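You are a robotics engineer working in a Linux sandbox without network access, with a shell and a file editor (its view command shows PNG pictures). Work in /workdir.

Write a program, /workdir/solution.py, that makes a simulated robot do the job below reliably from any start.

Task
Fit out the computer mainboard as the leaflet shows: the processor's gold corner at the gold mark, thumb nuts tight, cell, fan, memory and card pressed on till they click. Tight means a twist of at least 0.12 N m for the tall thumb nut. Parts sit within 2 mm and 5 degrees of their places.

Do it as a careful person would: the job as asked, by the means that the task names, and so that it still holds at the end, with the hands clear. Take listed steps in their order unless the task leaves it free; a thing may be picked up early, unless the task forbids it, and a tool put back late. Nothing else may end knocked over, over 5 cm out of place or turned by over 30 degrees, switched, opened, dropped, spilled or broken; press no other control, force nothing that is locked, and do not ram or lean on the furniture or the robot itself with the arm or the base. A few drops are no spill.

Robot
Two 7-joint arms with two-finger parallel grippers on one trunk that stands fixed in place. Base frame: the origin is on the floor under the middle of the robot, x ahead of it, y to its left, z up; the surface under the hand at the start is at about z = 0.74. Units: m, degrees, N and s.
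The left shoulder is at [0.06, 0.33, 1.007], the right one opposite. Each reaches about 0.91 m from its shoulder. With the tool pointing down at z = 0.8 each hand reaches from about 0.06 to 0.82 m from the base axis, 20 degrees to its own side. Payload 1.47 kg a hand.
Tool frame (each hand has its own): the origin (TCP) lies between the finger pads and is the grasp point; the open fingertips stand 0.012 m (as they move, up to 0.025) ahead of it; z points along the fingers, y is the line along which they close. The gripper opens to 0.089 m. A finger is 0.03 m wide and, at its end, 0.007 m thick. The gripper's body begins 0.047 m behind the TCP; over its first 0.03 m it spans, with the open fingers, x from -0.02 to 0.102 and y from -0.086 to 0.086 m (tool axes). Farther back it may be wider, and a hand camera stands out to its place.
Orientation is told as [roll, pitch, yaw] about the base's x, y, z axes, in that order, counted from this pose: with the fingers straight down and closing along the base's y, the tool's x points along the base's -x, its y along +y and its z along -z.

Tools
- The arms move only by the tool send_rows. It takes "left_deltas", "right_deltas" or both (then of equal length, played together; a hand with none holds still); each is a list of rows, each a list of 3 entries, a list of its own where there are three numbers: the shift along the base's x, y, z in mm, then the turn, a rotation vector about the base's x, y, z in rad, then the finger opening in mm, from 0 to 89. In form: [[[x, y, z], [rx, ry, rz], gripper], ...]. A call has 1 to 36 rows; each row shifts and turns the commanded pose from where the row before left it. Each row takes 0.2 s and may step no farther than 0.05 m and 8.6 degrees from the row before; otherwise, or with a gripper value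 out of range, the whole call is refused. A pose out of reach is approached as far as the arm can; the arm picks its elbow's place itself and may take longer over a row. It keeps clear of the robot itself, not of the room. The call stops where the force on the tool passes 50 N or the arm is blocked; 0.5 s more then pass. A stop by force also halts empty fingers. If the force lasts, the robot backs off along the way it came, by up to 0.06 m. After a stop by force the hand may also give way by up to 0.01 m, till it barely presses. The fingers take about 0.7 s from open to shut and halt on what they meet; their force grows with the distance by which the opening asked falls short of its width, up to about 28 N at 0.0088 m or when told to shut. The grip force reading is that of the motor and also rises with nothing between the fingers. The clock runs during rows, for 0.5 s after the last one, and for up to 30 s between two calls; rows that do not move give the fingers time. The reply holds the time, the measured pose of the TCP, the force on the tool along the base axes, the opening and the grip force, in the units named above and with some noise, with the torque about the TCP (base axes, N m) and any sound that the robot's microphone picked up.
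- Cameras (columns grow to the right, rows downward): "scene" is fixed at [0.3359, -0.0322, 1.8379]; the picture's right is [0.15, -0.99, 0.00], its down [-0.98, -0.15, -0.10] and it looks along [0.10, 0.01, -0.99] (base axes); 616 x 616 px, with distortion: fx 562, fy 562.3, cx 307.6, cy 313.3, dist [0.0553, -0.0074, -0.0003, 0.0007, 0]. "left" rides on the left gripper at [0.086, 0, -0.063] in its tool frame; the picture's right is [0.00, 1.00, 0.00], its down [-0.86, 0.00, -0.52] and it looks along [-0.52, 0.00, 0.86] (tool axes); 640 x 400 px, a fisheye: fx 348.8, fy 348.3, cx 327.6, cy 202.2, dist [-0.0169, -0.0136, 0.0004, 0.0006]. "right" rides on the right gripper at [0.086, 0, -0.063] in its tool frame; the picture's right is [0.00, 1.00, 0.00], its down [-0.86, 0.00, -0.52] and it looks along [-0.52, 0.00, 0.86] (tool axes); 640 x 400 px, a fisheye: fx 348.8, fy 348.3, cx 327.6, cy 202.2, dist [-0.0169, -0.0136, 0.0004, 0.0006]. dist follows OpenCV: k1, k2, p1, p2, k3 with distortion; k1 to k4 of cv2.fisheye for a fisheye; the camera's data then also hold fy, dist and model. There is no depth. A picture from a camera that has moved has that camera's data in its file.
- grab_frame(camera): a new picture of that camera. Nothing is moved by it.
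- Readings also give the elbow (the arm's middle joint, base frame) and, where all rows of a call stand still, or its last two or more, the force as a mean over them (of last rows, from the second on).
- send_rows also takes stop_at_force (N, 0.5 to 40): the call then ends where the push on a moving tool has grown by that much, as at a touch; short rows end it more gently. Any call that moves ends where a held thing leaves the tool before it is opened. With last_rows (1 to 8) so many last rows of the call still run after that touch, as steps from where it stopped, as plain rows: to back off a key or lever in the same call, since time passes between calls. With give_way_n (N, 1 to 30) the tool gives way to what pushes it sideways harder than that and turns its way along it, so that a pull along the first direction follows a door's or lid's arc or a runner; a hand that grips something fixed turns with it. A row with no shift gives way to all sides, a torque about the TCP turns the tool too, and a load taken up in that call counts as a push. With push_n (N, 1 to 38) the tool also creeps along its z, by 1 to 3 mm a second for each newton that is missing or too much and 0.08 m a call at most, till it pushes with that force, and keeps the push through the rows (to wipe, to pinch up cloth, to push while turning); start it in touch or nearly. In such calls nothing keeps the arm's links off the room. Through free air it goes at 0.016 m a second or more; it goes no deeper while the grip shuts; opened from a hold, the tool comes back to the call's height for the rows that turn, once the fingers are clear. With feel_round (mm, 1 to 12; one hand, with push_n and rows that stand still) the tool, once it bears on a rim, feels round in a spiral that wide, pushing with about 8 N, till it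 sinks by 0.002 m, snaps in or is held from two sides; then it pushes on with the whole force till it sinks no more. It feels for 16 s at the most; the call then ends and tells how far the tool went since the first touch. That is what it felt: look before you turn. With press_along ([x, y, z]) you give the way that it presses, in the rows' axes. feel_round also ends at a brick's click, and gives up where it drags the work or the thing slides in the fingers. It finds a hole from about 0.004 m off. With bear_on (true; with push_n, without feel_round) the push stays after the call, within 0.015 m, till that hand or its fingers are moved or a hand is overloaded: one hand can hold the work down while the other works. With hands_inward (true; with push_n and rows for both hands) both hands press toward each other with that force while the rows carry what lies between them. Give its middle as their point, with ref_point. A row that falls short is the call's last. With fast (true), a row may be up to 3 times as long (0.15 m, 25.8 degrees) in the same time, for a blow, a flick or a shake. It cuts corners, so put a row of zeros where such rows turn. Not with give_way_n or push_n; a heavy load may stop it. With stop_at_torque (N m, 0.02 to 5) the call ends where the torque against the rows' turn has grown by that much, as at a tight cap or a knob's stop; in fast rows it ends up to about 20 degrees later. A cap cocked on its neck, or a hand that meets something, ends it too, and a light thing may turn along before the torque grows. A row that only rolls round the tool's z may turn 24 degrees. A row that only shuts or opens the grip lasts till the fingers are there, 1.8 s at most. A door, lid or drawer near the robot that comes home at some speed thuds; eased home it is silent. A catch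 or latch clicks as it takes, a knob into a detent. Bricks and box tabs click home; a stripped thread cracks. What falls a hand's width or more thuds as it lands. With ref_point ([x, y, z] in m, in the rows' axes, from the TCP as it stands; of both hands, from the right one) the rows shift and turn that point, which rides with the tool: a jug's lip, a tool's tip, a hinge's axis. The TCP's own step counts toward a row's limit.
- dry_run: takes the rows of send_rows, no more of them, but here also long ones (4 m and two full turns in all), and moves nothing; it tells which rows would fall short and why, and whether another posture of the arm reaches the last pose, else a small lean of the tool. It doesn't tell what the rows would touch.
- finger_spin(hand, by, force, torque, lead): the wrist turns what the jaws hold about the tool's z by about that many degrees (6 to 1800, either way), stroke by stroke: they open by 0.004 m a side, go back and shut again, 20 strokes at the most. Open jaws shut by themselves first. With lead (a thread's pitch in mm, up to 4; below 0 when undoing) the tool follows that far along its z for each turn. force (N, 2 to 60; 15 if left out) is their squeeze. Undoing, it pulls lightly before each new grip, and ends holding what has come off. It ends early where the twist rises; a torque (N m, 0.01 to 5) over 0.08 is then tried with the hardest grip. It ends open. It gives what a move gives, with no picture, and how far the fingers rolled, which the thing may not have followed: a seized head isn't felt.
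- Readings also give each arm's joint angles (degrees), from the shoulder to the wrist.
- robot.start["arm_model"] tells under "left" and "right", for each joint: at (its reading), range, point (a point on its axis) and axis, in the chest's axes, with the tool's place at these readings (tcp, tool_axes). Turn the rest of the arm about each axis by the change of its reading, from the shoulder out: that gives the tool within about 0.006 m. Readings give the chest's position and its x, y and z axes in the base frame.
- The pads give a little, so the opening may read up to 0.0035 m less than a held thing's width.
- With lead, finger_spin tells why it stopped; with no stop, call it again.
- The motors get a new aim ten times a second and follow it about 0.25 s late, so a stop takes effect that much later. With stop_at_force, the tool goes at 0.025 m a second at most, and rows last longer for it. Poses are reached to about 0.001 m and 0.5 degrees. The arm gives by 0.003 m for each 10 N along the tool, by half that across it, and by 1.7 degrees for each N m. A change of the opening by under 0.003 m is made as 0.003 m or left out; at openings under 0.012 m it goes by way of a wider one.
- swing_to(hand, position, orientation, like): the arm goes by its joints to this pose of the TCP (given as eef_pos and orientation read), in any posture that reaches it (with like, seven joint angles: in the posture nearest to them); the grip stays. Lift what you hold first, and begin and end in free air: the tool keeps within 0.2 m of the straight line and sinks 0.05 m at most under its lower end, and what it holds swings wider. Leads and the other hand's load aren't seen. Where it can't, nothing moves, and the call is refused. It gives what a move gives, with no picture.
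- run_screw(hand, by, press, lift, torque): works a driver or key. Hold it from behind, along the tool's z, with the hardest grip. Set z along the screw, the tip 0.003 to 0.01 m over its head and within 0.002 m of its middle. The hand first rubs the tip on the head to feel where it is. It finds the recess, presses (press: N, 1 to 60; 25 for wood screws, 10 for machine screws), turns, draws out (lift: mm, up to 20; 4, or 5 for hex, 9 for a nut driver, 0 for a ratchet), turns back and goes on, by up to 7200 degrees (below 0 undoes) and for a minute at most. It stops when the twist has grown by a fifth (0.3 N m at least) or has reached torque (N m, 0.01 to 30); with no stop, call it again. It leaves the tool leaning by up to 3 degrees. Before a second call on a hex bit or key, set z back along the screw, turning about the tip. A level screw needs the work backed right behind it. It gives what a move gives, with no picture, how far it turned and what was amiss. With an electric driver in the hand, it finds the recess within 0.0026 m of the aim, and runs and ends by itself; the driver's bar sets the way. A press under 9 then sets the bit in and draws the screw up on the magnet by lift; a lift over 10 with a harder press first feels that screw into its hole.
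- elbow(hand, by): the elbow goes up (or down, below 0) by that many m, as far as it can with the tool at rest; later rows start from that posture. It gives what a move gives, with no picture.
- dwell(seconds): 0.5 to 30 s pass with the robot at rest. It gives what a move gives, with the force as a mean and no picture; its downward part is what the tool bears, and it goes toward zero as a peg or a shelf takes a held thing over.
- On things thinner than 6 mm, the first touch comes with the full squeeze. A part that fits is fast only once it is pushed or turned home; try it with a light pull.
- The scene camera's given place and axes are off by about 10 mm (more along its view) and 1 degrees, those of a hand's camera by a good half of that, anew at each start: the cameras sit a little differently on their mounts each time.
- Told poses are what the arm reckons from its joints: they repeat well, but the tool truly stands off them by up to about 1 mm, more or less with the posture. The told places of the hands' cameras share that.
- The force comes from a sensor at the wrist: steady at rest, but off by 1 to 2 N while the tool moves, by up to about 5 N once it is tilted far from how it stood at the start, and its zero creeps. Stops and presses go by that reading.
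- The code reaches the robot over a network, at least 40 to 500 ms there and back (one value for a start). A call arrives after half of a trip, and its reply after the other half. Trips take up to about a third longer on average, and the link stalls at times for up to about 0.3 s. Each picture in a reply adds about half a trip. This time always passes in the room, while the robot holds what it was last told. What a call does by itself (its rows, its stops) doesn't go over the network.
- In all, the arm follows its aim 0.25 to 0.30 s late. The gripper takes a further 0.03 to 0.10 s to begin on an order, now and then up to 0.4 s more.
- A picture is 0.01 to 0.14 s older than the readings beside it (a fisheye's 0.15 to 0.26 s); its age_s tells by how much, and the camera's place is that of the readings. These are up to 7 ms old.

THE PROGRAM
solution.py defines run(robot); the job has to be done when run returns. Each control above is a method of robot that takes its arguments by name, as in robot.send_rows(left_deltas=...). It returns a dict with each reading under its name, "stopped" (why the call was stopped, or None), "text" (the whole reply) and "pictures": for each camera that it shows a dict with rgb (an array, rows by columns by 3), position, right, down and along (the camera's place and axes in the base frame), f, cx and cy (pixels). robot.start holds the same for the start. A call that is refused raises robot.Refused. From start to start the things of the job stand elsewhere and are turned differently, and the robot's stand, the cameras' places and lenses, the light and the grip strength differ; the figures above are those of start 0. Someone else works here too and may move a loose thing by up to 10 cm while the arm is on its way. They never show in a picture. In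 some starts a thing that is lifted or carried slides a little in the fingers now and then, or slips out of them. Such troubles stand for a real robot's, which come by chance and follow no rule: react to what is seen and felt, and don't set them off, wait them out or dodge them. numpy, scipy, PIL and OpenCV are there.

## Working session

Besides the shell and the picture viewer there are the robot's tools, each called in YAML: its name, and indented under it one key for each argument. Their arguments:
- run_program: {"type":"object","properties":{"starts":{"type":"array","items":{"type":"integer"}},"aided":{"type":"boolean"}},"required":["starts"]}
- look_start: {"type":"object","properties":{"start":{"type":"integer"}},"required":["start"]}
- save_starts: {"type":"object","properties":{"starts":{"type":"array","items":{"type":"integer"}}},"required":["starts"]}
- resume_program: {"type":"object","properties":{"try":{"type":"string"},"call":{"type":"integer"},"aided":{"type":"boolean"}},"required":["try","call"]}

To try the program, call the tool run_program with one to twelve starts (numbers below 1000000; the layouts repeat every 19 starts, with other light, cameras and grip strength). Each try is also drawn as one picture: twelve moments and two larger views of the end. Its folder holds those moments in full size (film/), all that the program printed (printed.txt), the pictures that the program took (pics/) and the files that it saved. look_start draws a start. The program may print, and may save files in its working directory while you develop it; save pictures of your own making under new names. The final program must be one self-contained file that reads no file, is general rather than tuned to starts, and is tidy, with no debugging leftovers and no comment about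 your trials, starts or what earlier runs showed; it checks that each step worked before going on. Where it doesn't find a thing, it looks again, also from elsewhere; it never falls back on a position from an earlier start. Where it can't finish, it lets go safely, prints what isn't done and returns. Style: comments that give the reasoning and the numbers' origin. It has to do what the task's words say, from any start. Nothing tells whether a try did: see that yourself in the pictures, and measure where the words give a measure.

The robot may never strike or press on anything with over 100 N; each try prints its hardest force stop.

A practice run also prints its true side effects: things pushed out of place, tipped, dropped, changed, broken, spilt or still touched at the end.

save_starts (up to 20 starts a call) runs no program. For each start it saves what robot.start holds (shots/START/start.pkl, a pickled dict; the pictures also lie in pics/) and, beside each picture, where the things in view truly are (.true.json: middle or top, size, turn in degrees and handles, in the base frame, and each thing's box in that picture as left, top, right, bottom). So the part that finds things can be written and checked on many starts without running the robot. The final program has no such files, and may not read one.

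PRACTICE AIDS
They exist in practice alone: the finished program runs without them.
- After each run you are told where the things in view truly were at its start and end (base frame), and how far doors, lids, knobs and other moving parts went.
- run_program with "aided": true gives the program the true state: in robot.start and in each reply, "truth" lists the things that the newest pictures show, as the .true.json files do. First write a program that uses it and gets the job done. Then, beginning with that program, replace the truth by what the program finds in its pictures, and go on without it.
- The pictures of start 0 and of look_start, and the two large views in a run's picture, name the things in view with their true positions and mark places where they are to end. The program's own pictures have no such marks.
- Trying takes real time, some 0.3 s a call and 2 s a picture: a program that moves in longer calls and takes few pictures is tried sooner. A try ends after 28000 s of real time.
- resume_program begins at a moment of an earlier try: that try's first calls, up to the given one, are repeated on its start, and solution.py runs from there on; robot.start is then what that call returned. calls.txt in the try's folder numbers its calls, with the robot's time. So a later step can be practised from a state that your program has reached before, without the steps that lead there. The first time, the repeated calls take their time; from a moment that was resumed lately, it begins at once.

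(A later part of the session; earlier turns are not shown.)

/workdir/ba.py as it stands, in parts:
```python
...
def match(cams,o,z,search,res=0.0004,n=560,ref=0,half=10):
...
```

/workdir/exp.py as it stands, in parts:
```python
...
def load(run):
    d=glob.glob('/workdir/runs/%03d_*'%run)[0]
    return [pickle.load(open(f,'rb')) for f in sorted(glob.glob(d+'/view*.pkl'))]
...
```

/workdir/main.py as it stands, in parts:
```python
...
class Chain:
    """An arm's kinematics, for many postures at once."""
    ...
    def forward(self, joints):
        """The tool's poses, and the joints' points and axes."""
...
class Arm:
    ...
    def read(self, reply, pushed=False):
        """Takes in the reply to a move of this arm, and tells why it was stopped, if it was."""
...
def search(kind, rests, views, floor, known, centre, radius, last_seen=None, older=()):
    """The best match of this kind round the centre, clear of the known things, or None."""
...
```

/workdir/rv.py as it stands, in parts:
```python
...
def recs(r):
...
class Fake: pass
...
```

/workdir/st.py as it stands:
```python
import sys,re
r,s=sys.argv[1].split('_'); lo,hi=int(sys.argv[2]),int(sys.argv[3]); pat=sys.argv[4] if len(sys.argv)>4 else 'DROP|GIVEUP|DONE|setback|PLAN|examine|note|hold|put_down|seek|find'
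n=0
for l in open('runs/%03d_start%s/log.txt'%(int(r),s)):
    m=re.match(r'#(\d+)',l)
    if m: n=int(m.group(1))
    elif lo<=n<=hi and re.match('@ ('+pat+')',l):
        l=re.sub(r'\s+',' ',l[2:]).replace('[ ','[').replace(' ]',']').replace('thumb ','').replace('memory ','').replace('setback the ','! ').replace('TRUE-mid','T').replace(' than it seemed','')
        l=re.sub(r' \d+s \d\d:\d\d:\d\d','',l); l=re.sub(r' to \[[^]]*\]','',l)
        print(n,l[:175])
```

View /workdir/v/a.png

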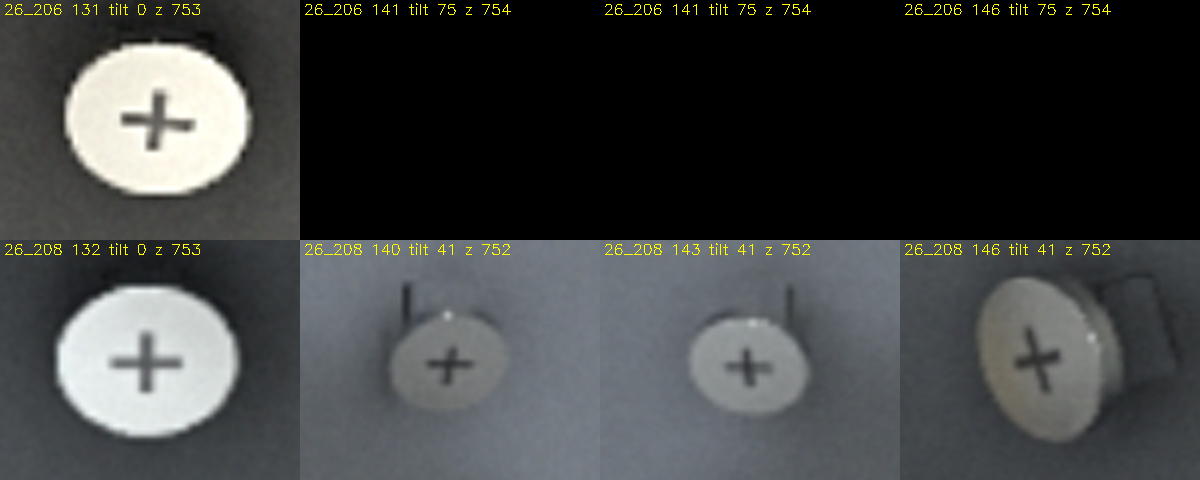

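```bash
cd /workdir && cat > cg.py <<'E'
import re,glob,sys,numpy as np
kind=sys.argv[1]
for f in sorted(glob.glob('runs/02[2-9]*/log.txt')+glob.glob('runs/03*/log.txt')):
    L=open(f).read().split('\n')
    for i,l in enumerate(L):
        if l.startswith('@ examine '+kind):
            ex=l; calls=[]
            for m in L[i+1:i+12]:
                if m.startswith('#') and '->' in m: calls.append(m)
                if m.startswith('@ examine'): break
            k=[j for j,c in enumerate(calls) if re.search(r'3 rows \[0 0 0\]',c)]
            if not k or k[0]<2: continue
            k=k[0]; P=lambda c:np.array(eval(c.split('-> ')[1].split(']')[0]+']')); O=lambda c:eval(c.split('-> ')[1].split('] ')[1]+']')
            p=np.array(ex.split('[')[1].split(']')[0].split(),float); t=np.array(ex.split('TRUE-mid [')[1].split(']')[0].split(),float) if 'TRUE' in ex else np.zeros(3)
            a=P(calls[k-1]); o=O(calls[k-1]); y=np.radians(o[2]); d=a-p
            print(f.split('/')[1],'z %.1f'%p[2],'off along %.1f across %.1f dz %.1f'%(d[0]*np.cos(y)+d[1]*np.sin(y),-d[0]*np.sin(y)+d[1]*np.cos(y),d[2]),'yaw %.0f'%o[2],'moved',(P(calls[k])-a).round(1),re.search(r' o[\d.]+ [\d.]+',calls[k]).group(0),'LEFT' if 'left the' in calls[k] else '','LIFTSLIP' if k+1<len(calls) and ('left the' in calls[k+1]) else '')
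            break
E
python cg.py cell; grep -h "left the tool" runs/022_*/log.txt runs/026_start20[07]/log.txt | grep '^#' | cut -c1-80
```

```text
022_start0 z 751.0 off along -0.1 across 0.3 dz 24.4 yaw -90 moved [0.1 0.  0.1]  o20.1 24.2  
022_start10 z 750.9 off along 0.8 across -0.5 dz 24.1 yaw -180 moved [ 1.  -0.6  0.2]  o20.0 23.9  
022_start11 z 751.1 off along -0.5 across -0.1 dz 24.4 yaw -90 moved [0.1 0.  0.1]  o19.9 23.3  
022_start12 z 751.1 off along 0.6 across 0.4 dz 25.4 yaw -180 moved [0. 0. 0.]  o20.0 24.6  
022_start13 z 751.1 off along -0.3 across -0.9 dz 24.9 yaw 180 moved [0. 0. 0.]  o20.1 23.5  
022_start2 z 750.9 off along 0.1 across 0.2 dz 25.4 yaw -180 moved [0.1 0.  0.3]  o20.0 22.8  
022_start3 z 751.0 off along 0.0 across 0.4 dz 25.5 yaw -180 moved [0. 0. 0.]  o19.9 22.9  
022_start7 z 751.0 off along 0.7 across -0.2 dz 25.2 yaw -90 moved [0.  0.  0.1]  o20.0 24.3  
022_start8 z 750.9 off along 0.1 across 0.5 dz 25.2 yaw 165 moved [0. 0. 0.]  o20.0 24.1  
023_start1 z 751.1 off along 0.7 across -0.4 dz 25.3 yaw 90 moved [-0.1  0.  -0.1]  o20.1 22.1  
024_start100 z 751.0 off along 0.1 across -0.7 dz 25.7 yaw -90 moved [0. 0. 0.]  o20.0 24.5  
024_start101 z 751.0 off along 0.2 across -0.6 dz 24.8 yaw -90 moved [0.1 0.  0.1]  o20.0 24.3  
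024_start104 z 751.0 off along -0.0 across 0.3 dz 25.3 yaw -90 moved [0. 0. 0.]  o20.0 24.8  
024_start105 z 750.9 off along -1.1 across 0.0 dz 26.1 yaw -180 moved [0. 0. 0.]  o20.0 21.4  
024_start108 z 751.0 off along 0.2 across -0.9 dz 24.8 yaw -90 moved [-0.2 -0.1  0.1]  o20.1 24.2  
024_start109 z 750.9 off along -0.7 across 0.6 dz 24.8 yaw -180 moved [0.1 0.  0. ]  o19.9 25.1  
024_start110 z 750.9 off along 0.2 across 0.2 dz 26.7 yaw -180 moved [0. 0. 0.]  o20.0 23.9  
024_start111 z 750.9 off along 0.1 across -0.4 dz 25.4 yaw -90 moved [0. 0. 0.]  o20.0 24.3  
024_start112 z 751.1 off along -0.1 across 0.2 dz 25.0 yaw 180 moved [0.  0.  0.1]  o20.0 23.0  
024_start113 z 750.8 off along -0.4 across 0.0 dz 25.9 yaw -180 moved [0. 0. 0.]  o20.0 27.1  
024_start96 z 751.0 off along -0.6 across -0.1 dz 24.7 yaw 90 moved [0. 0. 0.]  o20.1 23.8  
024_start97 z 751.1 off along 0.5 across 0.1 dz 26.3 yaw -90 moved [0.7 0.  2.1]  o9.9 0.1 LEFT 
025_start109 z 751.0 off along -0.7 across 0.3 dz 26.0 yaw -180 moved [ 0.1  0.3 -0.8]  o19.9 23.7  
025_start111 z 750.8 off along -0.5 across -0.7 dz 25.5 yaw -90 moved [0. 0. 0.]  o20.0 24.0  
025_start113 z 751.0 off along 0.4 across -0.2 dz 25.3 yaw 180 moved [0.  0.  0.1]  o20.0 24.5  
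025_start97 z 750.9 off along -0.4 across -0.2 dz 26.2 yaw 180 moved [ 0.  -0.1  0.1]  o20.1 27.1  
026_start191 z 751.1 off along -0.1 across -0.3 dz 24.6 yaw 90 moved [0. 0. 0.]  o19.9 24.6  
026_start195 z 750.9 off along -0.1 across 0.3 dz 25.8 yaw 180 moved [ 0.2  0.1 -1.3]  o19.9 24.5  
026_start196 z 751.0 off along -0.2 across 0.2 dz 24.4 yaw 180 moved [0.1 0.1 0. ]  o19.9 22.7  
026_start199 z 751.1 off along 0.9 across 0.5 dz 26.0 yaw -75 moved [0.6 0.3 2.3]  o10.0 0.2 LEFT 
026_start200 z 751.0 off along -0.4 across -0.1 dz 25.5 yaw -90 moved [0.2 0.1 0. ]  o20.0 24.0  
026_start204 z 751.1 off along -0.0 across -0.1 dz 25.1 yaw -180 moved [0. 0. 0.]  o20.1 24.6  
026_start205 z 751.1 off along 0.1 across 0.9 dz 24.9 yaw 90 moved [0. 0. 0.]  o20.1 23.6  
026_start206 z 751.0 off along 0.4 across 0.5 dz 25.3 yaw -90 moved [-1.3 -0.2 -0.2]  o10.4 0.5 LEFT 
026_start207 z 750.9 off along 0.3 across -0.2 dz 24.9 yaw -90 moved [0.1 0.  0. ]  o20.0 24.0  
026_start208 z 750.9 off along 0.5 across 0.8 dz 25.6 yaw -90 moved [0. 0. 0.]  o20.0 23.5  LIFTSLIP
#91 t=195 L swing   -> [647.6, -10.9, 836.4] [0.1, 0.0, 90.3] F [-0.3, 0.0, 0.1]
#289 t=547 L send_ 6 rows [ 0.  19.8 22.5] 0deg g25.8  -> [420.1, 41.9, 859.2] [
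#270 t=469 L swing   -> [545.5, -30.9, 838.0] [-0.8, 6.0, 103.7] F [3.6, 7.2, 0.
#348 t=595 L send_ 6 rows [ 0.  0. 20.] 0deg g0.0  -> [668.2, 328.2, 790.8] [-0.
#418 t=794 L send_ 3 rows [ 0.  0. 25.] 0deg g0.0  -> [682.4, 288.1, 812.4] [1.9
#792 t=1588 L send_ 4 rows [-0.4 -0.4 59.9] 0deg g0.0  -> [820.9, 354.2, 875.2] 
#437 t=742 L swing   -> [423.6, 23.4, 839.1] [-2.2, -44.7, -89.9] F [-0.5, -0.7,
```

```bash
cd /workdir && for s in 191 195 196 204 205; do ./lg 26_$s | awk '/PLAN cell/{p=1} /DONE cell/{exit} p' | grep -E "^@ (hold|lowered|release|load)|F': 4|snap|click|F': 5" | cut -c1-170 | tail -7; echo; done; ./lg 26_204 | awk '/press_cell/{p=1} /DONE cell/{exit} p' | cut -c1-150
```

```text
@ load1 [-0.4 -0. -0.1] [0. 0. -0.] 13/16 foot [-58.8 -42. 31.5] yaw 0.1 tilt 0.2 TRUE-mid [-0.3 -1.1 0.4] tilt 3 yaw -89.0
@ load1 [-0.2 0. -0.] [0. 0. -0.] 12/16 foot [-57.6 -41.7 14.1] yaw 0.1 tilt 0.1 TRUE-mid [-0.3 -1.6 -0.2] tilt 3 yaw -89.0
#147 L 10 [0.1 -0.1 -5.3] g10.0 {'F': 4} -> [576.0,23.4,784.8] [-0.3,-0.5,90.2] F [0.0,0.3,0.5] T [0.0,-0.01,-0.01] o19.9 24.5 ['stopped in row 8 (left hand): FORCE'] 
@ lowered True [-58.1 -41.9 3.8] yaw 0.1 tilt 0.4
@ release [-58.1 -41.9 3.8] yaw 0.1 tilt 0.4
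#153 L 8 [-0.2 -0.4 -16.2] g0.0 {'F': 5} -> [576.2,15.6,790.8] [-0.1,7.9,90.2] F [-0.3,0.3,0.0] T [-0.04,-0.06,0.0] o0.0 22.8 
#159 L 3 [-0.8 0.4 -3.] g0.0 -> [576.8,16.3,786.4] [-0.2,8.1,90.3] F [-3.9,2.4,14.3] T [0.24,0.04,0.02] o0.0 21.4 ['heard: snap'] 

@ load1 [-0.1 0. -0.] [-0. -0.2 -0.] 15/16 foot [-57.7 -42.3 31.8] yaw 180.0 tilt 0.3 TRUE-mid [-0.4 -1.1 -0.1] tilt 2 yaw 176.0
@ load1 [-0. 0. -0.] [-0. -0.1 -0.] 15/16 foot [-58.5 -42.3 14.5] yaw 179.8 tilt 0.1 TRUE-mid [-0.3 -0.2 0.3] tilt 2 yaw 176.0
#145 L 10 [-0.5 0.6 -5.5] 1deg g10.0 {'F': 4} -> [621.4,34.6,784.6] [0.1,0.6,86.0] F [0.0,-1.1,3.2] T [0.07,-0.03,0.01] o19.9 24.9 
@ lowered False [-57.9 -42.3 3.6] yaw 179.8 tilt 0.3
@ release [-57.9 -42.3 3.6] yaw 179.8 tilt 0.3
#151 L 8 [-0.3 0.6 -15.7] g0.0 {'F': 5} -> [621.2,27.8,791.9] [0.1,8.0,86.4] F [0.3,-0.3,0.2] T [0.04,0.04,0.01] o0.0 22.7 
#159 L 3 [-0.9 0.3 -3.] g0.0 -> [621.1,28.0,786.1] [-0.8,8.0,86.4] F [-2.0,0.7,17.6] T [0.27,0.04,0.04] o0.0 22.0 ['heard: snap'] 

@ load1 [-0.3 0. -0.1] [-0. 0.1 -0.] 15/16 foot [-58. -42.1 32.4] yaw 0.2 tilt 0.0 TRUE-mid [-0.5 -0.5 0.6] tilt 2 yaw 180.0
@ load1 [-0. -0. -0.] [-0. -0.1 0.] 15/16 foot [-58.1 -41.8 14.3] yaw -0.3 tilt 0.1 TRUE-mid [0. -0.9 -0.1] tilt 2 yaw 179.0
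#147 L 11 [-0.9 -0.1 -6.2] g10.0 {'F': 4} -> [560.9,159.3,784.2] [0.3,0.2,89.2] F [-0.7,0.5,1.2] T [-0.05,-0.02,0.01] o19.9 22.1 ['stopped in row 9 (left hand): FORCE'] 
@ lowered True [-58.1 -41.9 3.6] yaw -0.3 tilt 0.4
@ release [-58.1 -41.9 3.6] yaw -0.3 tilt 0.4
#153 L 8 [0.2 -0.2 -15.5] g0.0 {'F': 5} -> [560.5,152.5,790.7] [-0.1,8.0,89.4] F [-0.3,0.1,0.4] T [0.0,-0.05,0.01] o0.0 21.1 
#161 L 3 [-1.3 0.4 -3.] g0.0 -> [560.1,152.7,785.7] [-0.7,7.8,89.5] F [-3.7,1.2,22.3] T [0.26,0.03,0.05] o0.0 19.6 ['heard: snap'] 

@ load1 [-0.5 0. -0.1] [-0. 0.1 0.] 13/16 foot [-58.9 -42.2 32.2] yaw 0.1 tilt 0.0 TRUE-mid [-0.1 -0.4 0.8] tilt 4 yaw 178.0
@ load1 [-0. -0. -0.] [-0. 0. 0.] 13/16 foot [-58.4 -41.5 13.9] yaw 0.1 tilt 0.0 TRUE-mid [-0.7 -1.1 0.1] tilt 4 yaw 178.0
#147 L 11 [-0.3 0.5 -6.1] g10.0 {'F': 4} -> [562.3,167.9,784.7] [0.0,0.0,88.2] F [0.0,-0.2,0.3] T [0.0,0.02,0.02] o20.1 24.4 ['stopped in row 10 (left hand): FORCE'] 
@ lowered True [-58.7 -41.9 3.3] yaw 0.1 tilt 0.1
@ release [-58.7 -41.9 3.3] yaw 0.1 tilt 0.1
#153 L 8 [0.3 0.2 -16.1] g0.0 {'F': 5} -> [561.8,160.4,790.4] [0.2,8.0,88.1] F [0.1,0.0,0.1] T [0.02,0.01,0.03] o0.0 23.1 
#159 L 3 [-1. 0.2 -3.] g0.0 -> [562.0,160.1,786.3] [-0.4,7.7,88.2] F [-3.2,1.4,15.9] T [0.24,0.07,0.07] o0.0 22.0 ['heard: snap'] 

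@ load1 [-0.9 -0. -0.2] [-0. -0.2 -0.] 7/16 foot [-58.6 -42.3 32.3] yaw 0.1 tilt 0.1 TRUE-mid [-0.6 -0.8 0.6] tilt 6 yaw -97.0
@ load1 [0. -0. -0.] [-0. -0.1 0.] 9/16 foot [-58.2 -41.8 14.5] yaw 0.1 tilt 0.2 TRUE-mid [-0.2 -0.5 0.5] tilt 6 yaw -97.0
#147 L 11 [0. 0.1 -6.3] g10.0 {'F': 4} -> [602.8,28.7,784.4] [-0.2,0.4,83.8] F [-0.2,1.2,1.4] T [0.07,0.04,-0.01] o20.1 23.7 ['stopped in row 7 (left hand): FORCE'] 
@ lowered True [-58.9 -42.2 3.3] yaw 0.1 tilt 0.3
@ release [-58.9 -42.2 3.3] yaw 0.1 tilt 0.3
#153 L 8 [-0.2 -0.4 -15.9] g0.0 {'F': 5} -> [602.5,20.2,791.2] [-0.1,7.6,83.7] F [0.1,-0.6,0.4] T [0.1,0.03,-0.01] o0.0 22.3 
#160 L 3 [-0.7 0.4 -3.] g0.0 -> [602.6,20.0,786.2] [-0.6,7.5,83.7] F [-3.3,0.9,14.7] T [0.33,0.05,0.02] o0.0 22.0 ['heard: snap'] 

@ press_cell
#151 L swing -> [562.1,160.2,826.5] [0.2,8.0,88.2] F [0.0,-0.2,0.1] T [0.04,0.0,0.02] o26.7 0.0 
#152 L 3 [-0.1 0. -20.] g0.0 -> [561.7,160.1,806.7] [0.2,8.0,88.1] F [-0.1,-0.2,0.0] T [0.03,0.0,0.03] o0.0 22.4 
#153 L 8 [0.3 0.2 -16.1] g0.0 {'F': 5} -> [561.8,160.4,790.4] [0.2,8.0,88.1] F [0.1,0.0,0.1] T [0.02,0.01,0.03] o0.0 23.1 
@ press from 
#154 L 3 [0. 0. -1.5] g0.0 -> [561.8,160.5,788.6] [0.2,8.0,88.1] F [0.0,-0.3,0.0] T [0.03,0.0,0.03] o0.0 22.3 
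#155 L 3 [-0. -0.1 -1.5] g0.0 -> [562.0,160.5,788.2] [0.2,8.0,88.1] F [0.2,-0.2,1.2] T [0.04,0.02,0.03] o0.0 22.1 
#156 L 3 [0. -0. -1.5] g0.0 -> [562.5,160.3,788.0] [0.2,8.0,88.1] F [-0.8,-0.1,3.9] T [0.1,0.06,0.03] o0.0 21.2 
#157 L 3 [-0.7 0.2 -3.] g0.0 -> [562.5,160.1,787.7] [-0.2,7.8,88.2] F [-0.9,0.5,8.3] T [0.12,0.05,0.03] o0.0 22.2 
#158 L 3 [-0.8 0.3 -3.] g0.0 -> [562.3,160.2,787.0] [-0.3,7.8,88.1] F [-2.2,0.1,12.9] T [0.18,0.06,0.05] o0.0 22.3 
#159 L 3 [-1. 0.2 -3.] g0.0 -> [562.0,160.1,786.3] [-0.4,7.7,88.2] F [-3.2,1.4,15.9] T [0.24,0.07,0.07] o0.0 22.0 ['heard: snap'] 
#160 L 5 [2.3 -0.9 9.3] g0.0 -> [562.1,160.0,786.8] [-0.4,7.7,88.2] F [-0.2,0.4,3.1] T [0.05,0.01,0.03] o0.0 22.0 
@ pressed True 
#161 L 4 [-0. 0.2 45.3] 1deg g0.0 -> [561.5,160.3,831.2] [-0.1,8.1,88.2] F [0.1,-0.1,-0.1] T [0.02,0.01,0.03] o0.0 22.4 
```

```bash
cd /workdir && ls runs/026_start200; ./lg 26_200 | awk '/DONE fan/{p=1} /PLAN card/{exit} p' | grep -E "^@ (PLAN|hold|lowered|release|load|press|IN)|snap|click" | cut -c1-170; ./lg 26_195 | awk '/^#7[7]/{p=1} /^#8[3]/{exit} p' | cut -c1-250;  grep -h "IN PLACE" runs/026*/log.txt | awk '{print $4,$5,$6}' | sed 's/\[.*//' | sort | uniq -c
```

```text
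calls.txt
film
film.png
log.txt
pics
printed.txt
snapshot.py
solution.py
start.pkl
views.pkl
@ PLAN memory stick [732.1 -105.8 763.8] right g0(F w7 c0.0) cost 1.6 to [73. 21.4 1.] 0s 11:52:10
@ hold True 6.8 of 6.8 [-1. 0. -0.3]
@ load2 [-0.1 -0. 0.7] [-0.1 0.3 -0.] 48/98 foot [63.5 -223.5 57.9] yaw -5.3 tilt 0.4 TRUE-mid [-0.2 -0. 0.7] tilt 0 yaw -90.0
@ load1 [0. 0.1 0.] [0. -0.6 0.1] 62/98 foot [73.3 21.6 40.2] yaw -0.2 tilt 0.5 TRUE-mid [0.1 0.4 0.5] tilt 0 yaw -85.0
@ load1 [-0. 0.1 0.1] [0. -0.1 -0.] 62/98 foot [72.9 21.5 22.] yaw 0.3 tilt 0.4 TRUE-mid [0.5 0.3 0.8] tilt 1 yaw -84.0
@ lowered False [73.5 21.5 9.9] yaw 0.3 tilt 0.4
@ press from [73.5 21.5 9.9] yaw 0.3 tilt 0.4
#1030 R 3 [-0.7 -0.2 -3.] g0.0 -> [694.5,-16.7,808.1] [-0.5,1.2,-174.5] F [5.3,2.2,11.9] T [0.05,0.25,-0.03] o6.8 27.4 ['heard: snap'] 
@ pressed True [73.2 22.3 1.3] yaw 0.1 tilt 1.0
@ release [73.2 22.3 1.3] yaw 0.1 tilt 1.0
@ PLAN memory stick [732.2 -148. 762.1] right g50(F w7 c1.2) cost 7.2 to [54. 21.4 1.] 0s 11:53:25
@ hold True 6.8 of 6.8 [-0.2 0. -0.5]
@ load2 [-0.3 -0.1 1.2] [0.2 0.1 -0.] 51/99 foot [63.9 -220.7 54.1] yaw -5.2 tilt 0.2 TRUE-mid [-0.5 0.9 0.6] tilt 2 yaw -90.0
@ load1 [0.2 0. -0.] [0.1 -0.1 0.] 51/99 foot [53.8 21.3 40.] yaw 0.0 tilt 0.2 TRUE-mid [-0.9 0.3 -0.4] tilt 2 yaw -85.0
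@ load1 [0. 0. -0.] [0.1 -0.1 -0.] 51/99 foot [54.2 21.8 22.8] yaw 0.0 tilt 0.2 TRUE-mid [-0.1 0.4 -0.1] tilt 2 yaw -85.0
@ lowered False [53.9 21.3 10.4] yaw 0.1 tilt 0.3
@ press from [53.9 21.3 10.4] yaw 0.1 tilt 0.3
#1073 R 3 [-1. -0.5 -3.] g0.0 -> [690.8,2.3,811.0] [0.1,4.9,-174.6] F [2.6,1.0,15.4] T [0.02,0.11,0.05] o6.8 28.0 ['heard: snap'] 
@ pressed True [54. 22.7 0.4] yaw 0.2 tilt 0.9
@ release [54. 22.7 0.4] yaw 0.2 tilt 0.9
#77 R swing -> [318.4,-39.4,901.4] [0.2,31.2,-179.8] F [0.0,0.4,0.2] T [-0.03,0.01,-0.02] o19.9 0.0 
#78 R 3 [0.1 -0.1 0.] g20.0 -> [318.7,-39.8,901.4] [0.2,31.1,-179.9] F [0.0,0.3,0.3] T [-0.03,0.03,-0.02] o19.9 0.1 
@ note True leaflet [796.6 113.1 740.2] yaw 0.2 tilt 60.2 share 0.67 ev 44 rest 0
@ note True peg mat [628.3 360.7 739.8] yaw -90.1 tilt 0.4 share 0.73 ev 249 rest 0
@ note True clip mat [657.2 -135.5 739.9] yaw 91.4 tilt 0.1 share 0.70 ev 78 rest 0
@ note True memory stick [655.9 -61.5 746.2] yaw -88.8 tilt 1.9 share 0.64 ev 167 rest 0 TRUE-mid [0.2 -1.1 -2.] tilt 3 yaw -89.0
@ note True memory stick [656.3 -102. 745.7] yaw -88.0 tilt 5.4 share 0.57 ev 163 rest 0 TRUE-mid [0.3 -0.5 -1.3] tilt 3 yaw -89.0
@ note True card [736.1 -187.4 745.3] yaw 16.3 tilt 91.2 share 0.72 ev 250 rest 0 TRUE-mid [0.4 -0.6 -0.8] tilt 90 yaw 16.0
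@ note True fan [493.5 -227.2 740.] yaw 32.1 tilt 0.0 share 0.95 ev 165 rest 0 TRUE-mid [0.5 0.2 -0.5] tilt 0 yaw -58.0
@ note True heat sink [379.6 -36.6 740.3] yaw 140.9 tilt 0.0 share 0.82 ev 381 rest 0 TRUE-mid [0.4 -0.4 -0.8] tilt 0 yaw -39.0
@ note True processor [559.7 305.3 751.3] yaw -90.1 tilt 0.0 share 0.89 ev 252 rest 0 TRUE-mid [0.3 -0.3 -0.5] tilt 0 yaw -90.0
@ note True thumb nut [675.1 325.5 749.7] yaw -124.0 tilt 84.0 share 0.80 ev 73 rest 0 TRUE-mid [0.6 -1.1 -0.] tilt 83 yaw 54.0
@ note True thumb nut [764.9 314.8 746.8] yaw 149.6 tilt 84.8 share 0.51 ev 41 rest 0 TRUE-mid [-2.2 -2.6 0.2] tilt 90 yaw 149.0
@ note True thumb nut [768.2 185.6 745.9] yaw 134.2 tilt 83.6 share 0.73 ev 89 rest 0 TRUE-mid [1. -1. -0.5] tilt 83 yaw -47.0
@ note True thumb nut [843.8 362.6 744.6] yaw 152.6 tilt 83.8 share 0.48 ev 20 rest 0 TRUE-mid [-3.4 -0.7 -0.] tilt 83 yaw 72.0
@ note True cell [559.8 390.2 750.9] yaw -0.0 tilt 0.0 share 0.98 ev 35 rest 0 TRUE-mid [0.2 -0.2 0.5] tilt 0 yaw -90.0
@ note True spacer [395.7 262.7 740.3] yaw -1.1 tilt 0.0 share 0.94 ev 103 rest 0 TRUE-mid [0.3 -0.7 -0.3] tilt 0 yaw 52.0
@ note True spacer [591.8 455.2 744.1] yaw 0.8 tilt 0.0 share 0.92 ev 99 rest 0 TRUE-mid [0.2 -0.2 -0.1] tilt 0 yaw -160.0
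@ note True spacer [493.8 391.7 740.] yaw 0.4 tilt 0.0 share 0.94 ev 68 rest 0 TRUE-mid [0.2 0.3 -0.] tilt 0 yaw -54.0
@ note True spacer [497.5 241.7 740.1] yaw -0.2 tilt 0.0 share 0.93 ev 67 rest 0 TRUE-mid [-0.5 -0.7 -0.1] tilt 0 yaw 135.0
#80 R swing -> [376.1,-230.9,947.2] [11.7,14.4,176.4] F [0.5,0.3,0.3] T [-0.03,0.08,-0.01] o19.9 0.1 ['the right forearm leant on something,up to 25 N','stopped (right hand): the arm was blocked'] 
@ setback the right arm was stopped (right hand): the arm was blocked; the commanded pose is now the measured one
#81 R swing -> [330.0,-319.9,980.3] [-0.1,0.1,-179.9] F [0.4,-0.3,0.1] T [0.04,0.07,0.01] o19.9 0.1 
#82 R 3 [0. -0. 0.] g20.0 -> [329.9,-320.0,980.1] [-0.1,0.1,-179.9] F [0.2,0.2,0.3] T [-0.02,0.04,0.02] o19.9 0.1 
      8 heat sink True
     10 processor True 
     32 spacer True 
```

```bash
cd /workdir && python st.py 26_200 255 330 | cut -c1-160; python st.py 26_205 190 260 | cut -c1-160;  python cg.py spacer | awk '$NF=="LEFT" || $NF=="LIFTSLIP" || $(NF-1) !~ /^o1[12]/' | head -20
```

```text
265 DONE spacer 
265 PLAN spacer [520.3 153.3 745.9] left g0(F w12 c0.0) cost 2.5 
270 examine spacer [520.7 153.5 739.9] yaw -0.4 tilt 0.0 share 0.92 ev 66 rest 0 T [-0.7 0.5 0.1] tilt 0 yaw 99.0 moved [0.4 0.2 -0.] 0s 
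274 hold True 11.2 of 12.0 [-0.6 0. -0.7] 
290 DONE spacer 
290 PLAN spacer [763.3 381.3 745.8] left g0(F w12 c0.0) cost 2.8 
295 examine spacer [763.4 380.7 739.9] yaw -0.2 tilt 0.0 share 0.93 ev 67 rest 0 T [-0.4 0.3 0.1] tilt 0 yaw -70.0 moved [0.1 -0.5 0.1] 0s 
299 hold False 0.7 of 12.0 
301 ! fingers did not get hold of the spacer 
301 seek spacer [763.4 380.7 745.9] 
307 note True spacer [813. 402.2 740.] yaw -1.3 tilt 0.0 share 0.88 ev 62 rest 1 T [-1. -0.2 0.] tilt 0 yaw -70.0 
307 PLAN spacer [813. 402.2 746.] left g8(F w12 c2.7) cost 5.6 
312 examine spacer [812.9 402. 740.] yaw -1.8 tilt 0.0 share 0.88 ev 122 rest 1 T [-0.9 -0. -0.] tilt 0 yaw -70.0 moved [-0.1 -0.2 0.] 1s 
316 hold True 12.1 of 12.0 [0.2 0. 0.3] 
196 DONE spacer 
196 PLAN spacer [470.3 65. 746.1] right g0(F w12 c0.0) cost 0.5 
203 examine spacer [470.4 65. 740.1] yaw 0.5 tilt 0.0 share 0.91 ev 65 rest 0 T [-0.4 0. -0.1] tilt 0 yaw 32.0 moved [0.1 0. 0.] 0s 
207 hold False 2.0 of 12.0 
209 ! fingers did not get hold of the spacer 
209 seek spacer [470.4 65. 746.1] 
217 note True spacer [457.7 156.8 740.] yaw 0.6 tilt 0.0 share 0.94 ev 69 rest 1 T [0.3 -0.8 -0.] tilt 0 yaw 29.0 
217 PLAN spacer [644.4 390.4 746.] left g0(F w12 c0.0) cost 2.5 
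222 examine spacer [644.2 390.4 739.9] yaw 0.9 tilt 0.0 share 0.87 ev 60 rest 0 T [0.7 -0.4 0.1] tilt 0 yaw -98.0 moved [-0.1 -0.1 -0.1] 0s 
226 hold True 12.1 of 12.0 [0.6 0. -0.7] 
237 ! spacer has slipped out of the fingers 
237 seek spacer [638.9 22.1 777.5] 
247 note True spacer [639.1 22.3 756.4] yaw 0.2 tilt 0.0 share 0.84 ev 85 rest 3B T [-0.1 -0.3 -0.4] tilt 0 yaw 150.0 
247 find_on_board spacer True 21s 
247 PLAN spacer [714.3 362.3 745.9] left g8(F w12 c2.7) cost 5.6 
252 examine spacer [714.4 362.2 740.1] yaw 0.3 tilt 0.0 share 0.94 ev 68 rest 0 T [-0.4 -0.2 -0.1] tilt 0 yaw 44.0 moved [0.1 -0. 0.2] 0s 
256 hold True 11.6 of 12.0 [-1.1 0. -0.] 
```

```bash
cd /workdir && grep -l "leant" runs/*/log.txt; grep -h "leant" runs/*/log.txt | cut -c1-60,150-330; NOQ='s/zzz//' ./lg 26_195 | grep -E '^#(7[1-8]|80|81) ' | cut -c1-220; ./lg 26_200 | awk '/^#1024/{p=1} /^#1033/{exit} p' | cut -c1-150; ./lg 26_191 | awk '/DONE fan/{q=1} /press from/{if(q)p=1} /pressed/{if(p)exit} p' | cut -c1-150; python st.py 26_205 256 420 'PLAN|DONE|hold|examine' | cut -c1-120
```

```text
runs/019_start5/log.txt
runs/019_start6/log.txt
runs/019_start9/log.txt
runs/020_start14/log.txt
runs/022_start5/log.txt
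runs/022_start6/log.txt
runs/024_start104/log.txt
runs/026_start195/log.txt
#54 t=83 R swing   -> [379.0, -201.7, 903.1] [0.5, 30.9, -17] ['the right forearm leant on something, up to 24 N', 'stopped (right hand): the arm was blocked (forearm on something outside)'] (1.6s)
#1 t=3 R swing   -> [414.8, -196.4, 1013.1] [0.0, 1.3, -29.6he right forearm leant on something, up to 47 N', 'hardest press of base, trunk or arm so far: 47 N', 'stopped (right hand): the arm was blocked (forearm on something outside)'] (1.
#54 t=80 R swing   -> [378.5, -200.8, 902.7] [0.5, 31.1, -17 ['the right forearm leant on something, up to 23 N', 'hardest press of base, trunk or arm so far: 47 N', 'stopped (right hand): the arm was blocked (forearm on something outside)']
#55 t=81 R send_ 1 rows [0 0 0] 0deg g20.0  -> [377.5, -200.37, 3, 171, -33, 20, 52] ['the right forearm leant on something, up to 15 N', 'hardest press of base, trunk or arm so far: 47 N'] (1.2s)
#57 t=83 R swing   -> [329.9, -320.0, 980.2] [0.1, 0.2, 179.right forearm leant on something, up to 24 N', 'hardest press of base, trunk or arm so far: 47 N'] (1.3s)
#42 t=73 R swing   -> [378.9, -201.1, 902.9] [0.6, 31.0, -17'the right forearm leant on something, up to 20 N', 'stopped (right hand): the arm was blocked (forearm on something outside)'] (1.3s)
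#43 t=74 R send_ 1 rows [0 0 0] 0deg g20.0  -> [379.0, -201.37, 2, 171, -33, 20, 52] ['the right forearm leant on something, up to 15 N'] (0.7s)
#45 t=77 R swing   -> [330.3, -319.9, 979.8] [0.0, 0.3, 179.ight forearm leant on something, up to 37 N'] (1.5s)
#54 t=87 R swing   -> [379.7, -200.0, 904.0] [0.1, 31.3, -17] ['the right forearm leant on something, up to 24 N', 'stopped (right hand): the arm was blocked (forearm on something outside)'] (1.6s)
#55 t=88 R send_ 1 rows [0 0 0] 0deg g20.0  -> [379.3, -200. -37, 2, 171, -33, 20, 53] ['the right forearm leant on something, up to 16 N'] (0.8s)
#57 t=92 R swing   -> [329.6, -319.9, 980.3] [0.0, 0.2, 179.ht forearm leant on something, up to 18 N'] (2.1s)
#74 t=124 R swing   -> [374.1, -238.4, 900.8] [0.0, 30.0, 17] ['the right forearm leant on something, up to 20 N', 'stopped (right hand): the arm was blocked'] (1.4s)
#74 t=125 R swing   -> [374.4, -235.8, 901.2] [-0.4, 29.7, 1'the right forearm leant on something, up to 15 N', 'stopped (right hand): the arm was blocked'] (1.1s)
#75 t=127 R swing   -> [330.0, -320.0, 980.1] [0.1, 0.3, -17e right forearm leant on something, up to 4 N'] (1.6s)
#1163 t=2299 R swing   -> [397.6, -225.7, 933.3] [9.8, 22.2,0] ['the right forearm leant on something, up to 22 N', 'stopped (right hand): the arm was blocked'] (1.3s)
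#1164 t=2301 R swing   -> [395.4, -236.3, 934.4] [10.4, 20.75] ['the right forearm leant on something, up to 42 N', 'hardest press of base, trunk or arm so far: 41 N', 'stopped (right hand): the arm was blocked'] (1.3s)
#80 t=181 R swing   -> [376.1, -230.9, 947.2] [11.7, 14.4, 1 ['the right forearm leant on something, up to 25 N', 'stopped (right hand): the arm was blocked'] (11.0s)
#71 R swing -> [428.3,-270.1,901.4] [0.1,31.0,-179.9] F [0.1,0.3,0.3] T [-0.04,0.02,-0.02] o19.9 0.0 q [7,-29,0,168,-22,10,28] 
#72 R 3 [0. -0. 0.] g20.0 -> [428.4,-270.0,901.4] [0.1,30.9,-179.9] F [0.3,0.4,0.3] T [-0.05,0.06,-0.02] o19.9 0.1 q [7,-29,0,168,-22,10,28] 
#74 R swing -> [398.1,-179.6,901.7] [-0.3,31.1,179.8] F [-0.1,0.2,0.0] T [-0.01,-0.01,0.0] o19.9 0.1 q [26,-29,-1,165,-42,19,62] 
#75 R 3 [0. -0.1 0.] g20.0 -> [398.1,-179.7,901.4] [-0.3,31.0,179.9] F [0.0,0.3,0.0] T [-0.02,0.0,-0.01] o19.9 0.2 q [26,-28,-1,165,-42,19,62] 
#77 R swing -> [318.4,-39.4,901.4] [0.2,31.2,-179.8] F [0.0,0.4,0.2] T [-0.03,0.01,-0.02] o19.9 0.0 q [55,-19,3,153,-46,37,93] 
#78 R 3 [0.1 -0.1 0.] g20.0 -> [318.7,-39.8,901.4] [0.2,31.1,-179.9] F [0.0,0.3,0.3] T [-0.03,0.03,-0.02] o19.9 0.1 q [55,-19,3,154,-46,36,93] 
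#80 R swing -> [376.1,-230.9,947.2] [11.7,14.4,176.4] F [0.5,0.3,0.3] T [-0.03,0.08,-0.01] o19.9 0.1 q [22,-32,6,152,-18,54,41] ['the right forearm leant on something,up to 25 N','stopped (right hand): the arm was blocke
#81 R swing -> [330.0,-319.9,980.3] [-0.1,0.1,-179.9] F [0.4,-0.3,0.1] T [0.04,0.07,0.01] o19.9 0.1 q [2,-42,0,150,0,72,2] 
#1024 R 3 [0.2 0. -1.5] g0.0 -> [694.5,-16.5,813.8] [0.1,0.7,-174.3] F [1.2,0.3,2.3] T [0.0,0.13,0.03] o6.8 27.9 
#1025 R 3 [0.1 0. -1.5] g0.0 -> [694.6,-16.4,813.3] [0.1,0.7,-174.3] F [0.3,0.1,3.7] T [-0.02,0.11,0.03] o6.8 27.2 
#1026 R 3 [-0.6 -0.3 -3.] g0.0 -> [694.3,-16.3,812.7] [0.0,0.9,-174.3] F [-0.4,0.2,6.0] T [-0.02,0.12,0.02] o6.8 27.8 
#1027 R 3 [-0.8 -0.3 -3.] g0.0 -> [694.1,-16.4,812.2] [-0.1,1.1,-174.3] F [-1.1,0.1,9.5] T [0.03,0.08,0.0] o6.8 27.2 
#1028 R 3 [-0.9 -0.3 -3.] g0.0 -> [694.2,-16.3,811.3] [-0.2,1.1,-174.3] F [0.5,0.1,10.3] T [-0.01,0.13,0.03] o6.8 28.1 
#1029 R 3 [-0.6 -0.3 -3.] g0.0 -> [694.2,-16.6,810.6] [-0.3,1.2,-174.4] F [-0.1,0.4,13.0] T [0.0,0.09,0.01] o6.8 27.3 
#1030 R 3 [-0.7 -0.2 -3.] g0.0 -> [694.5,-16.7,808.1] [-0.5,1.2,-174.5] F [5.3,2.2,11.9] T [0.05,0.25,-0.03] o6.8 27.4 ['heard: snap'] 
#1031 R 5 [3.5 1. 11.4] 1deg g0.0 -> [694.6,-16.9,807.9] [-0.6,1.2,-174.5] F [3.3,1.9,1.3] T [0.06,0.18,0.01] o6.8 28.5 
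@ pressed True [73.2 22.3 1.3] yaw 0.1 tilt 1.0
@ release [73.2 22.3 1.3] yaw 0.1 tilt 1.0
#1032 R 3 [0 0 0] g13.8 -> [694.3,-17.1,808.2] [-0.6,1.2,-174.5] F [0.7,0.3,0.7] T [0.0,0.1,0.03] o14.0 0.1 
@ press from [54.9 21.7 9.1] yaw 0.0 tilt 0.2
#824 R 3 [0. 0. -1.5] g0.0 -> [639.5,-89.9,815.1] [0.1,0.8,-179.9] F [-0.1,0.4,-0.6] T [-0.05,0.06,0.01] o6.7 27.6 
#825 R 3 [-0.1 0. -1.5] g0.0 -> [639.5,-89.6,814.5] [0.1,0.8,-179.9] F [-0.7,0.4,1.4] T [-0.09,0.0,0.02] o6.7 27.5 
#826 R 3 [-0.5 -0.1 -1.5] g0.0 -> [639.4,-89.6,813.7] [0.0,0.9,-179.9] F [0.4,1.2,2.8] T [-0.07,0.01,0.0] o6.7 27.7 
#827 R 3 [-0.6 -0.1 -3.] g0.0 -> [638.9,-89.6,812.9] [0.0,1.2,180.0] F [0.2,0.0,5.3] T [-0.1,0.09,0.01] o6.7 28.3 
#828 R 3 [-0.6 -0.3 -3.] g0.0 -> [638.9,-89.2,811.8] [-0.1,1.5,180.0] F [-0.5,0.0,7.8] T [-0.09,0.05,-0.03] o6.7 27.5 
#829 R 3 [-0.8 -0.3 -3.] g0.0 -> [638.7,-89.2,811.2] [0.0,1.6,180.0] F [-2.3,-0.6,11.0] T [-0.15,0.03,-0.02] o6.7 28.2 
#830 R 3 [-1.1 -0.4 -3.] g0.0 -> [638.5,-89.3,810.6] [-0.1,1.9,180.0] F [-2.6,-0.6,13.7] T [-0.1,0.02,-0.03] o6.7 27.7 
#831 R 3 [-1.2 -0.4 -3.] g0.0 -> [639.5,-89.6,807.1] [-0.4,1.7,179.9] F [3.8,1.4,11.7] T [-0.02,0.21,-0.03] o6.7 27.7 ['heard: snap'] 
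#832 R 5 [5.2 1.3 10.5] 1deg g0.0 -> [639.6,-89.5,807.1] [-0.4,1.7,179.9] F [0.6,0.8,0.1] T [-0.08,0.06,-0.01] o6.7 27.8 
256 hold True 11.6 of 12.0 [-1.1 0. -0.] 
272 DONE spacer 
272 PLAN spacer [457.7 156.8 746.] right g6(F w12 c1.3) cost 5.1 
279 examine spacer [457.9 156.4 740.3] yaw 3.1 tilt 0.0 share 0.91 ev 130 rest 1 T [0.1 -0.4 -0.3] tilt 0 yaw 29.0 moved
283 hold True 11.2 of 12.0 [0.4 0. 0.1] 
299 DONE spacer 
299 PLAN spacer [639.1 22.3 762.4] right g6(F w12 c1.3) cost 6.2 
304 examine spacer [639.4 22.1 756.3] yaw 0.4 tilt 0.0 share 0.80 ev 132 rest 3B T [-0.4 -0.1 -0.3] tilt 0 yaw 150.0 mov
308 hold True 12.1 of 12.0 [-0.6 0. 0.6] 
324 DONE spacer 
335 PLAN heat sink [397.4 -238.4 759.6] right g0(F w56 c0.0) cost 0.0 
342 examine heat sink [397.3 -238.5 740.1] yaw 54.9 tilt 0.1 share 0.74 ev 217 rest 0 T [-0.3 -0.5 -0.6] tilt 0 yaw -125
346 hold True 55.9 of 55.5 [-0. 0. 0.4] 
361 DONE heat sink 
372 PLAN nut [718.9 175.4 749.3] left g18(O w10 c1.3) > g0(F w18 c0.0) cost 2.4 
377 examine nut [708.8 195.1 750.1] yaw 133.9 tilt 90.4 share 0.55 ev 32 rest 0 T [0.4 0.6 -1.] tilt 90 yaw 24.0 moved [
381 hold True 9.5 of 9.8 [0.5 0. -1.6] 
394 hold True 17.7 of 17.7 [-1.4 0. 0.4] 
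```

```bash
cd /workdir && cat > lean.py <<'E'
from rv import *
import re
for f in sorted(glob.glob('runs/02[0-9]*/log.txt')+glob.glob('runs/019*/log.txt')):
    if not os.path.exists(f.replace('log.txt','start.pkl')): continue
    L=[l for l in open(f) if re.match(r'#\d+ t=\d+ R',l) and ' q [' in l]
    if not L: continue
    r=Fake(); r.start=pickle.load(open(f.replace('log.txt','start.pkl'),'rb')); c=Chain(r.start,'right')
    Q=np.array([eval(re.search(r' q (\[[^]]*\])',l).group(1)) for l in L],float); T,P,A=c.forward(Q)
    by=[l for l in open(f) if 'polish' in l]; by=by[0].split('[')[1].split(']')[0].split()[1] if by else '?'
    hit=[i for i,l in enumerate(L) if 'leant' in l and 'blocked' in l]
    if hit or float(by)>85:
        print(f.split('/')[1],'board y',by,'min elbow y %.0f at %s'%(P[:,3,1].min(),P[P[:,3,1].argmin(),3].round()))
    for i in hit: print('   ',L[i].split()[0],Q[i],'elbow',P[i,3].round(),'j5',P[i,4].round(),'j6',P[i,5].round(),'from',Q[i-1],P[i-1,3].round())
E
python lean.py; python - <<'E'
from rv import *
for f in sorted(glob.glob('runs/026*')+glob.glob('runs/022*')):
    r='%d_%s'%(int(f[5:8]),f.split('start')[1]); R=recs(r); d=R[-1]
    print(r,[(t['centre'][2],t.get('tilt'),t.get('foot_top_z')) for t in d['truth'] if t['name']=='memory stick' and t['centre'][2]>0.77])
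E
```

```text
22_0 [(0.775, 5, [0.757, 0.793]), (0.775, 2, [0.757, 0.793])]
22_1 []
22_10 []
22_11 [(0.774, 1, [0.757, 0.792]), (0.774, 0, [0.757, 0.792])]
22_12 [(0.775, 0, [0.757, 0.792]), (0.774, 1, [0.757, 0.792])]
22_13 [(0.774, 7, [0.757, 0.792])]
22_2 []
22_3 [(0.774, 21, [0.757, 0.792])]
22_5 []
22_6 []
22_7 [(0.775, 1, [0.757, 0.792]), (0.774, 0, [0.757, 0.792])]
22_8 [(0.774, 0, [0.757, 0.792]), (0.775, 2, [0.757, 0.792])]
26_191 [(0.774, 1, [0.757, 0.792]), (0.774, 1, [0.757, 0.792])]
26_195 [(0.774, 3, [0.757, 0.792]), (0.774, 0, [0.757, 0.791])]
26_196 [(0.775, 1, [0.757, 0.793]), (0.775, 1, [0.757, 0.793])]
26_199 [(0.775, 1, [0.757, 0.793]), (0.775, 0, [0.757, 0.792])]
26_200 [(0.776, 1, [0.757, 0.794]), (0.774, 0, [0.757, 0.792])]
26_204 [(0.775, 1, [0.757, 0.793]), (0.775, 3, [0.757, 0.792])]
26_205 [(0.775, 0, [0.757, 0.792]), (0.775, 1, [0.757, 0.792])]
26_206 []
26_207 [(0.775, 1, [0.757, 0.793]), (0.775, 0, [0.757, 0.792])]
26_208 []Traceback (most recent call last):
  File "/workdir/lean.py", line 11, in <module>
    if hit or float(by)>85:
              ~~~~~^^^^
ValueError: could not convert string to float: '?'
```

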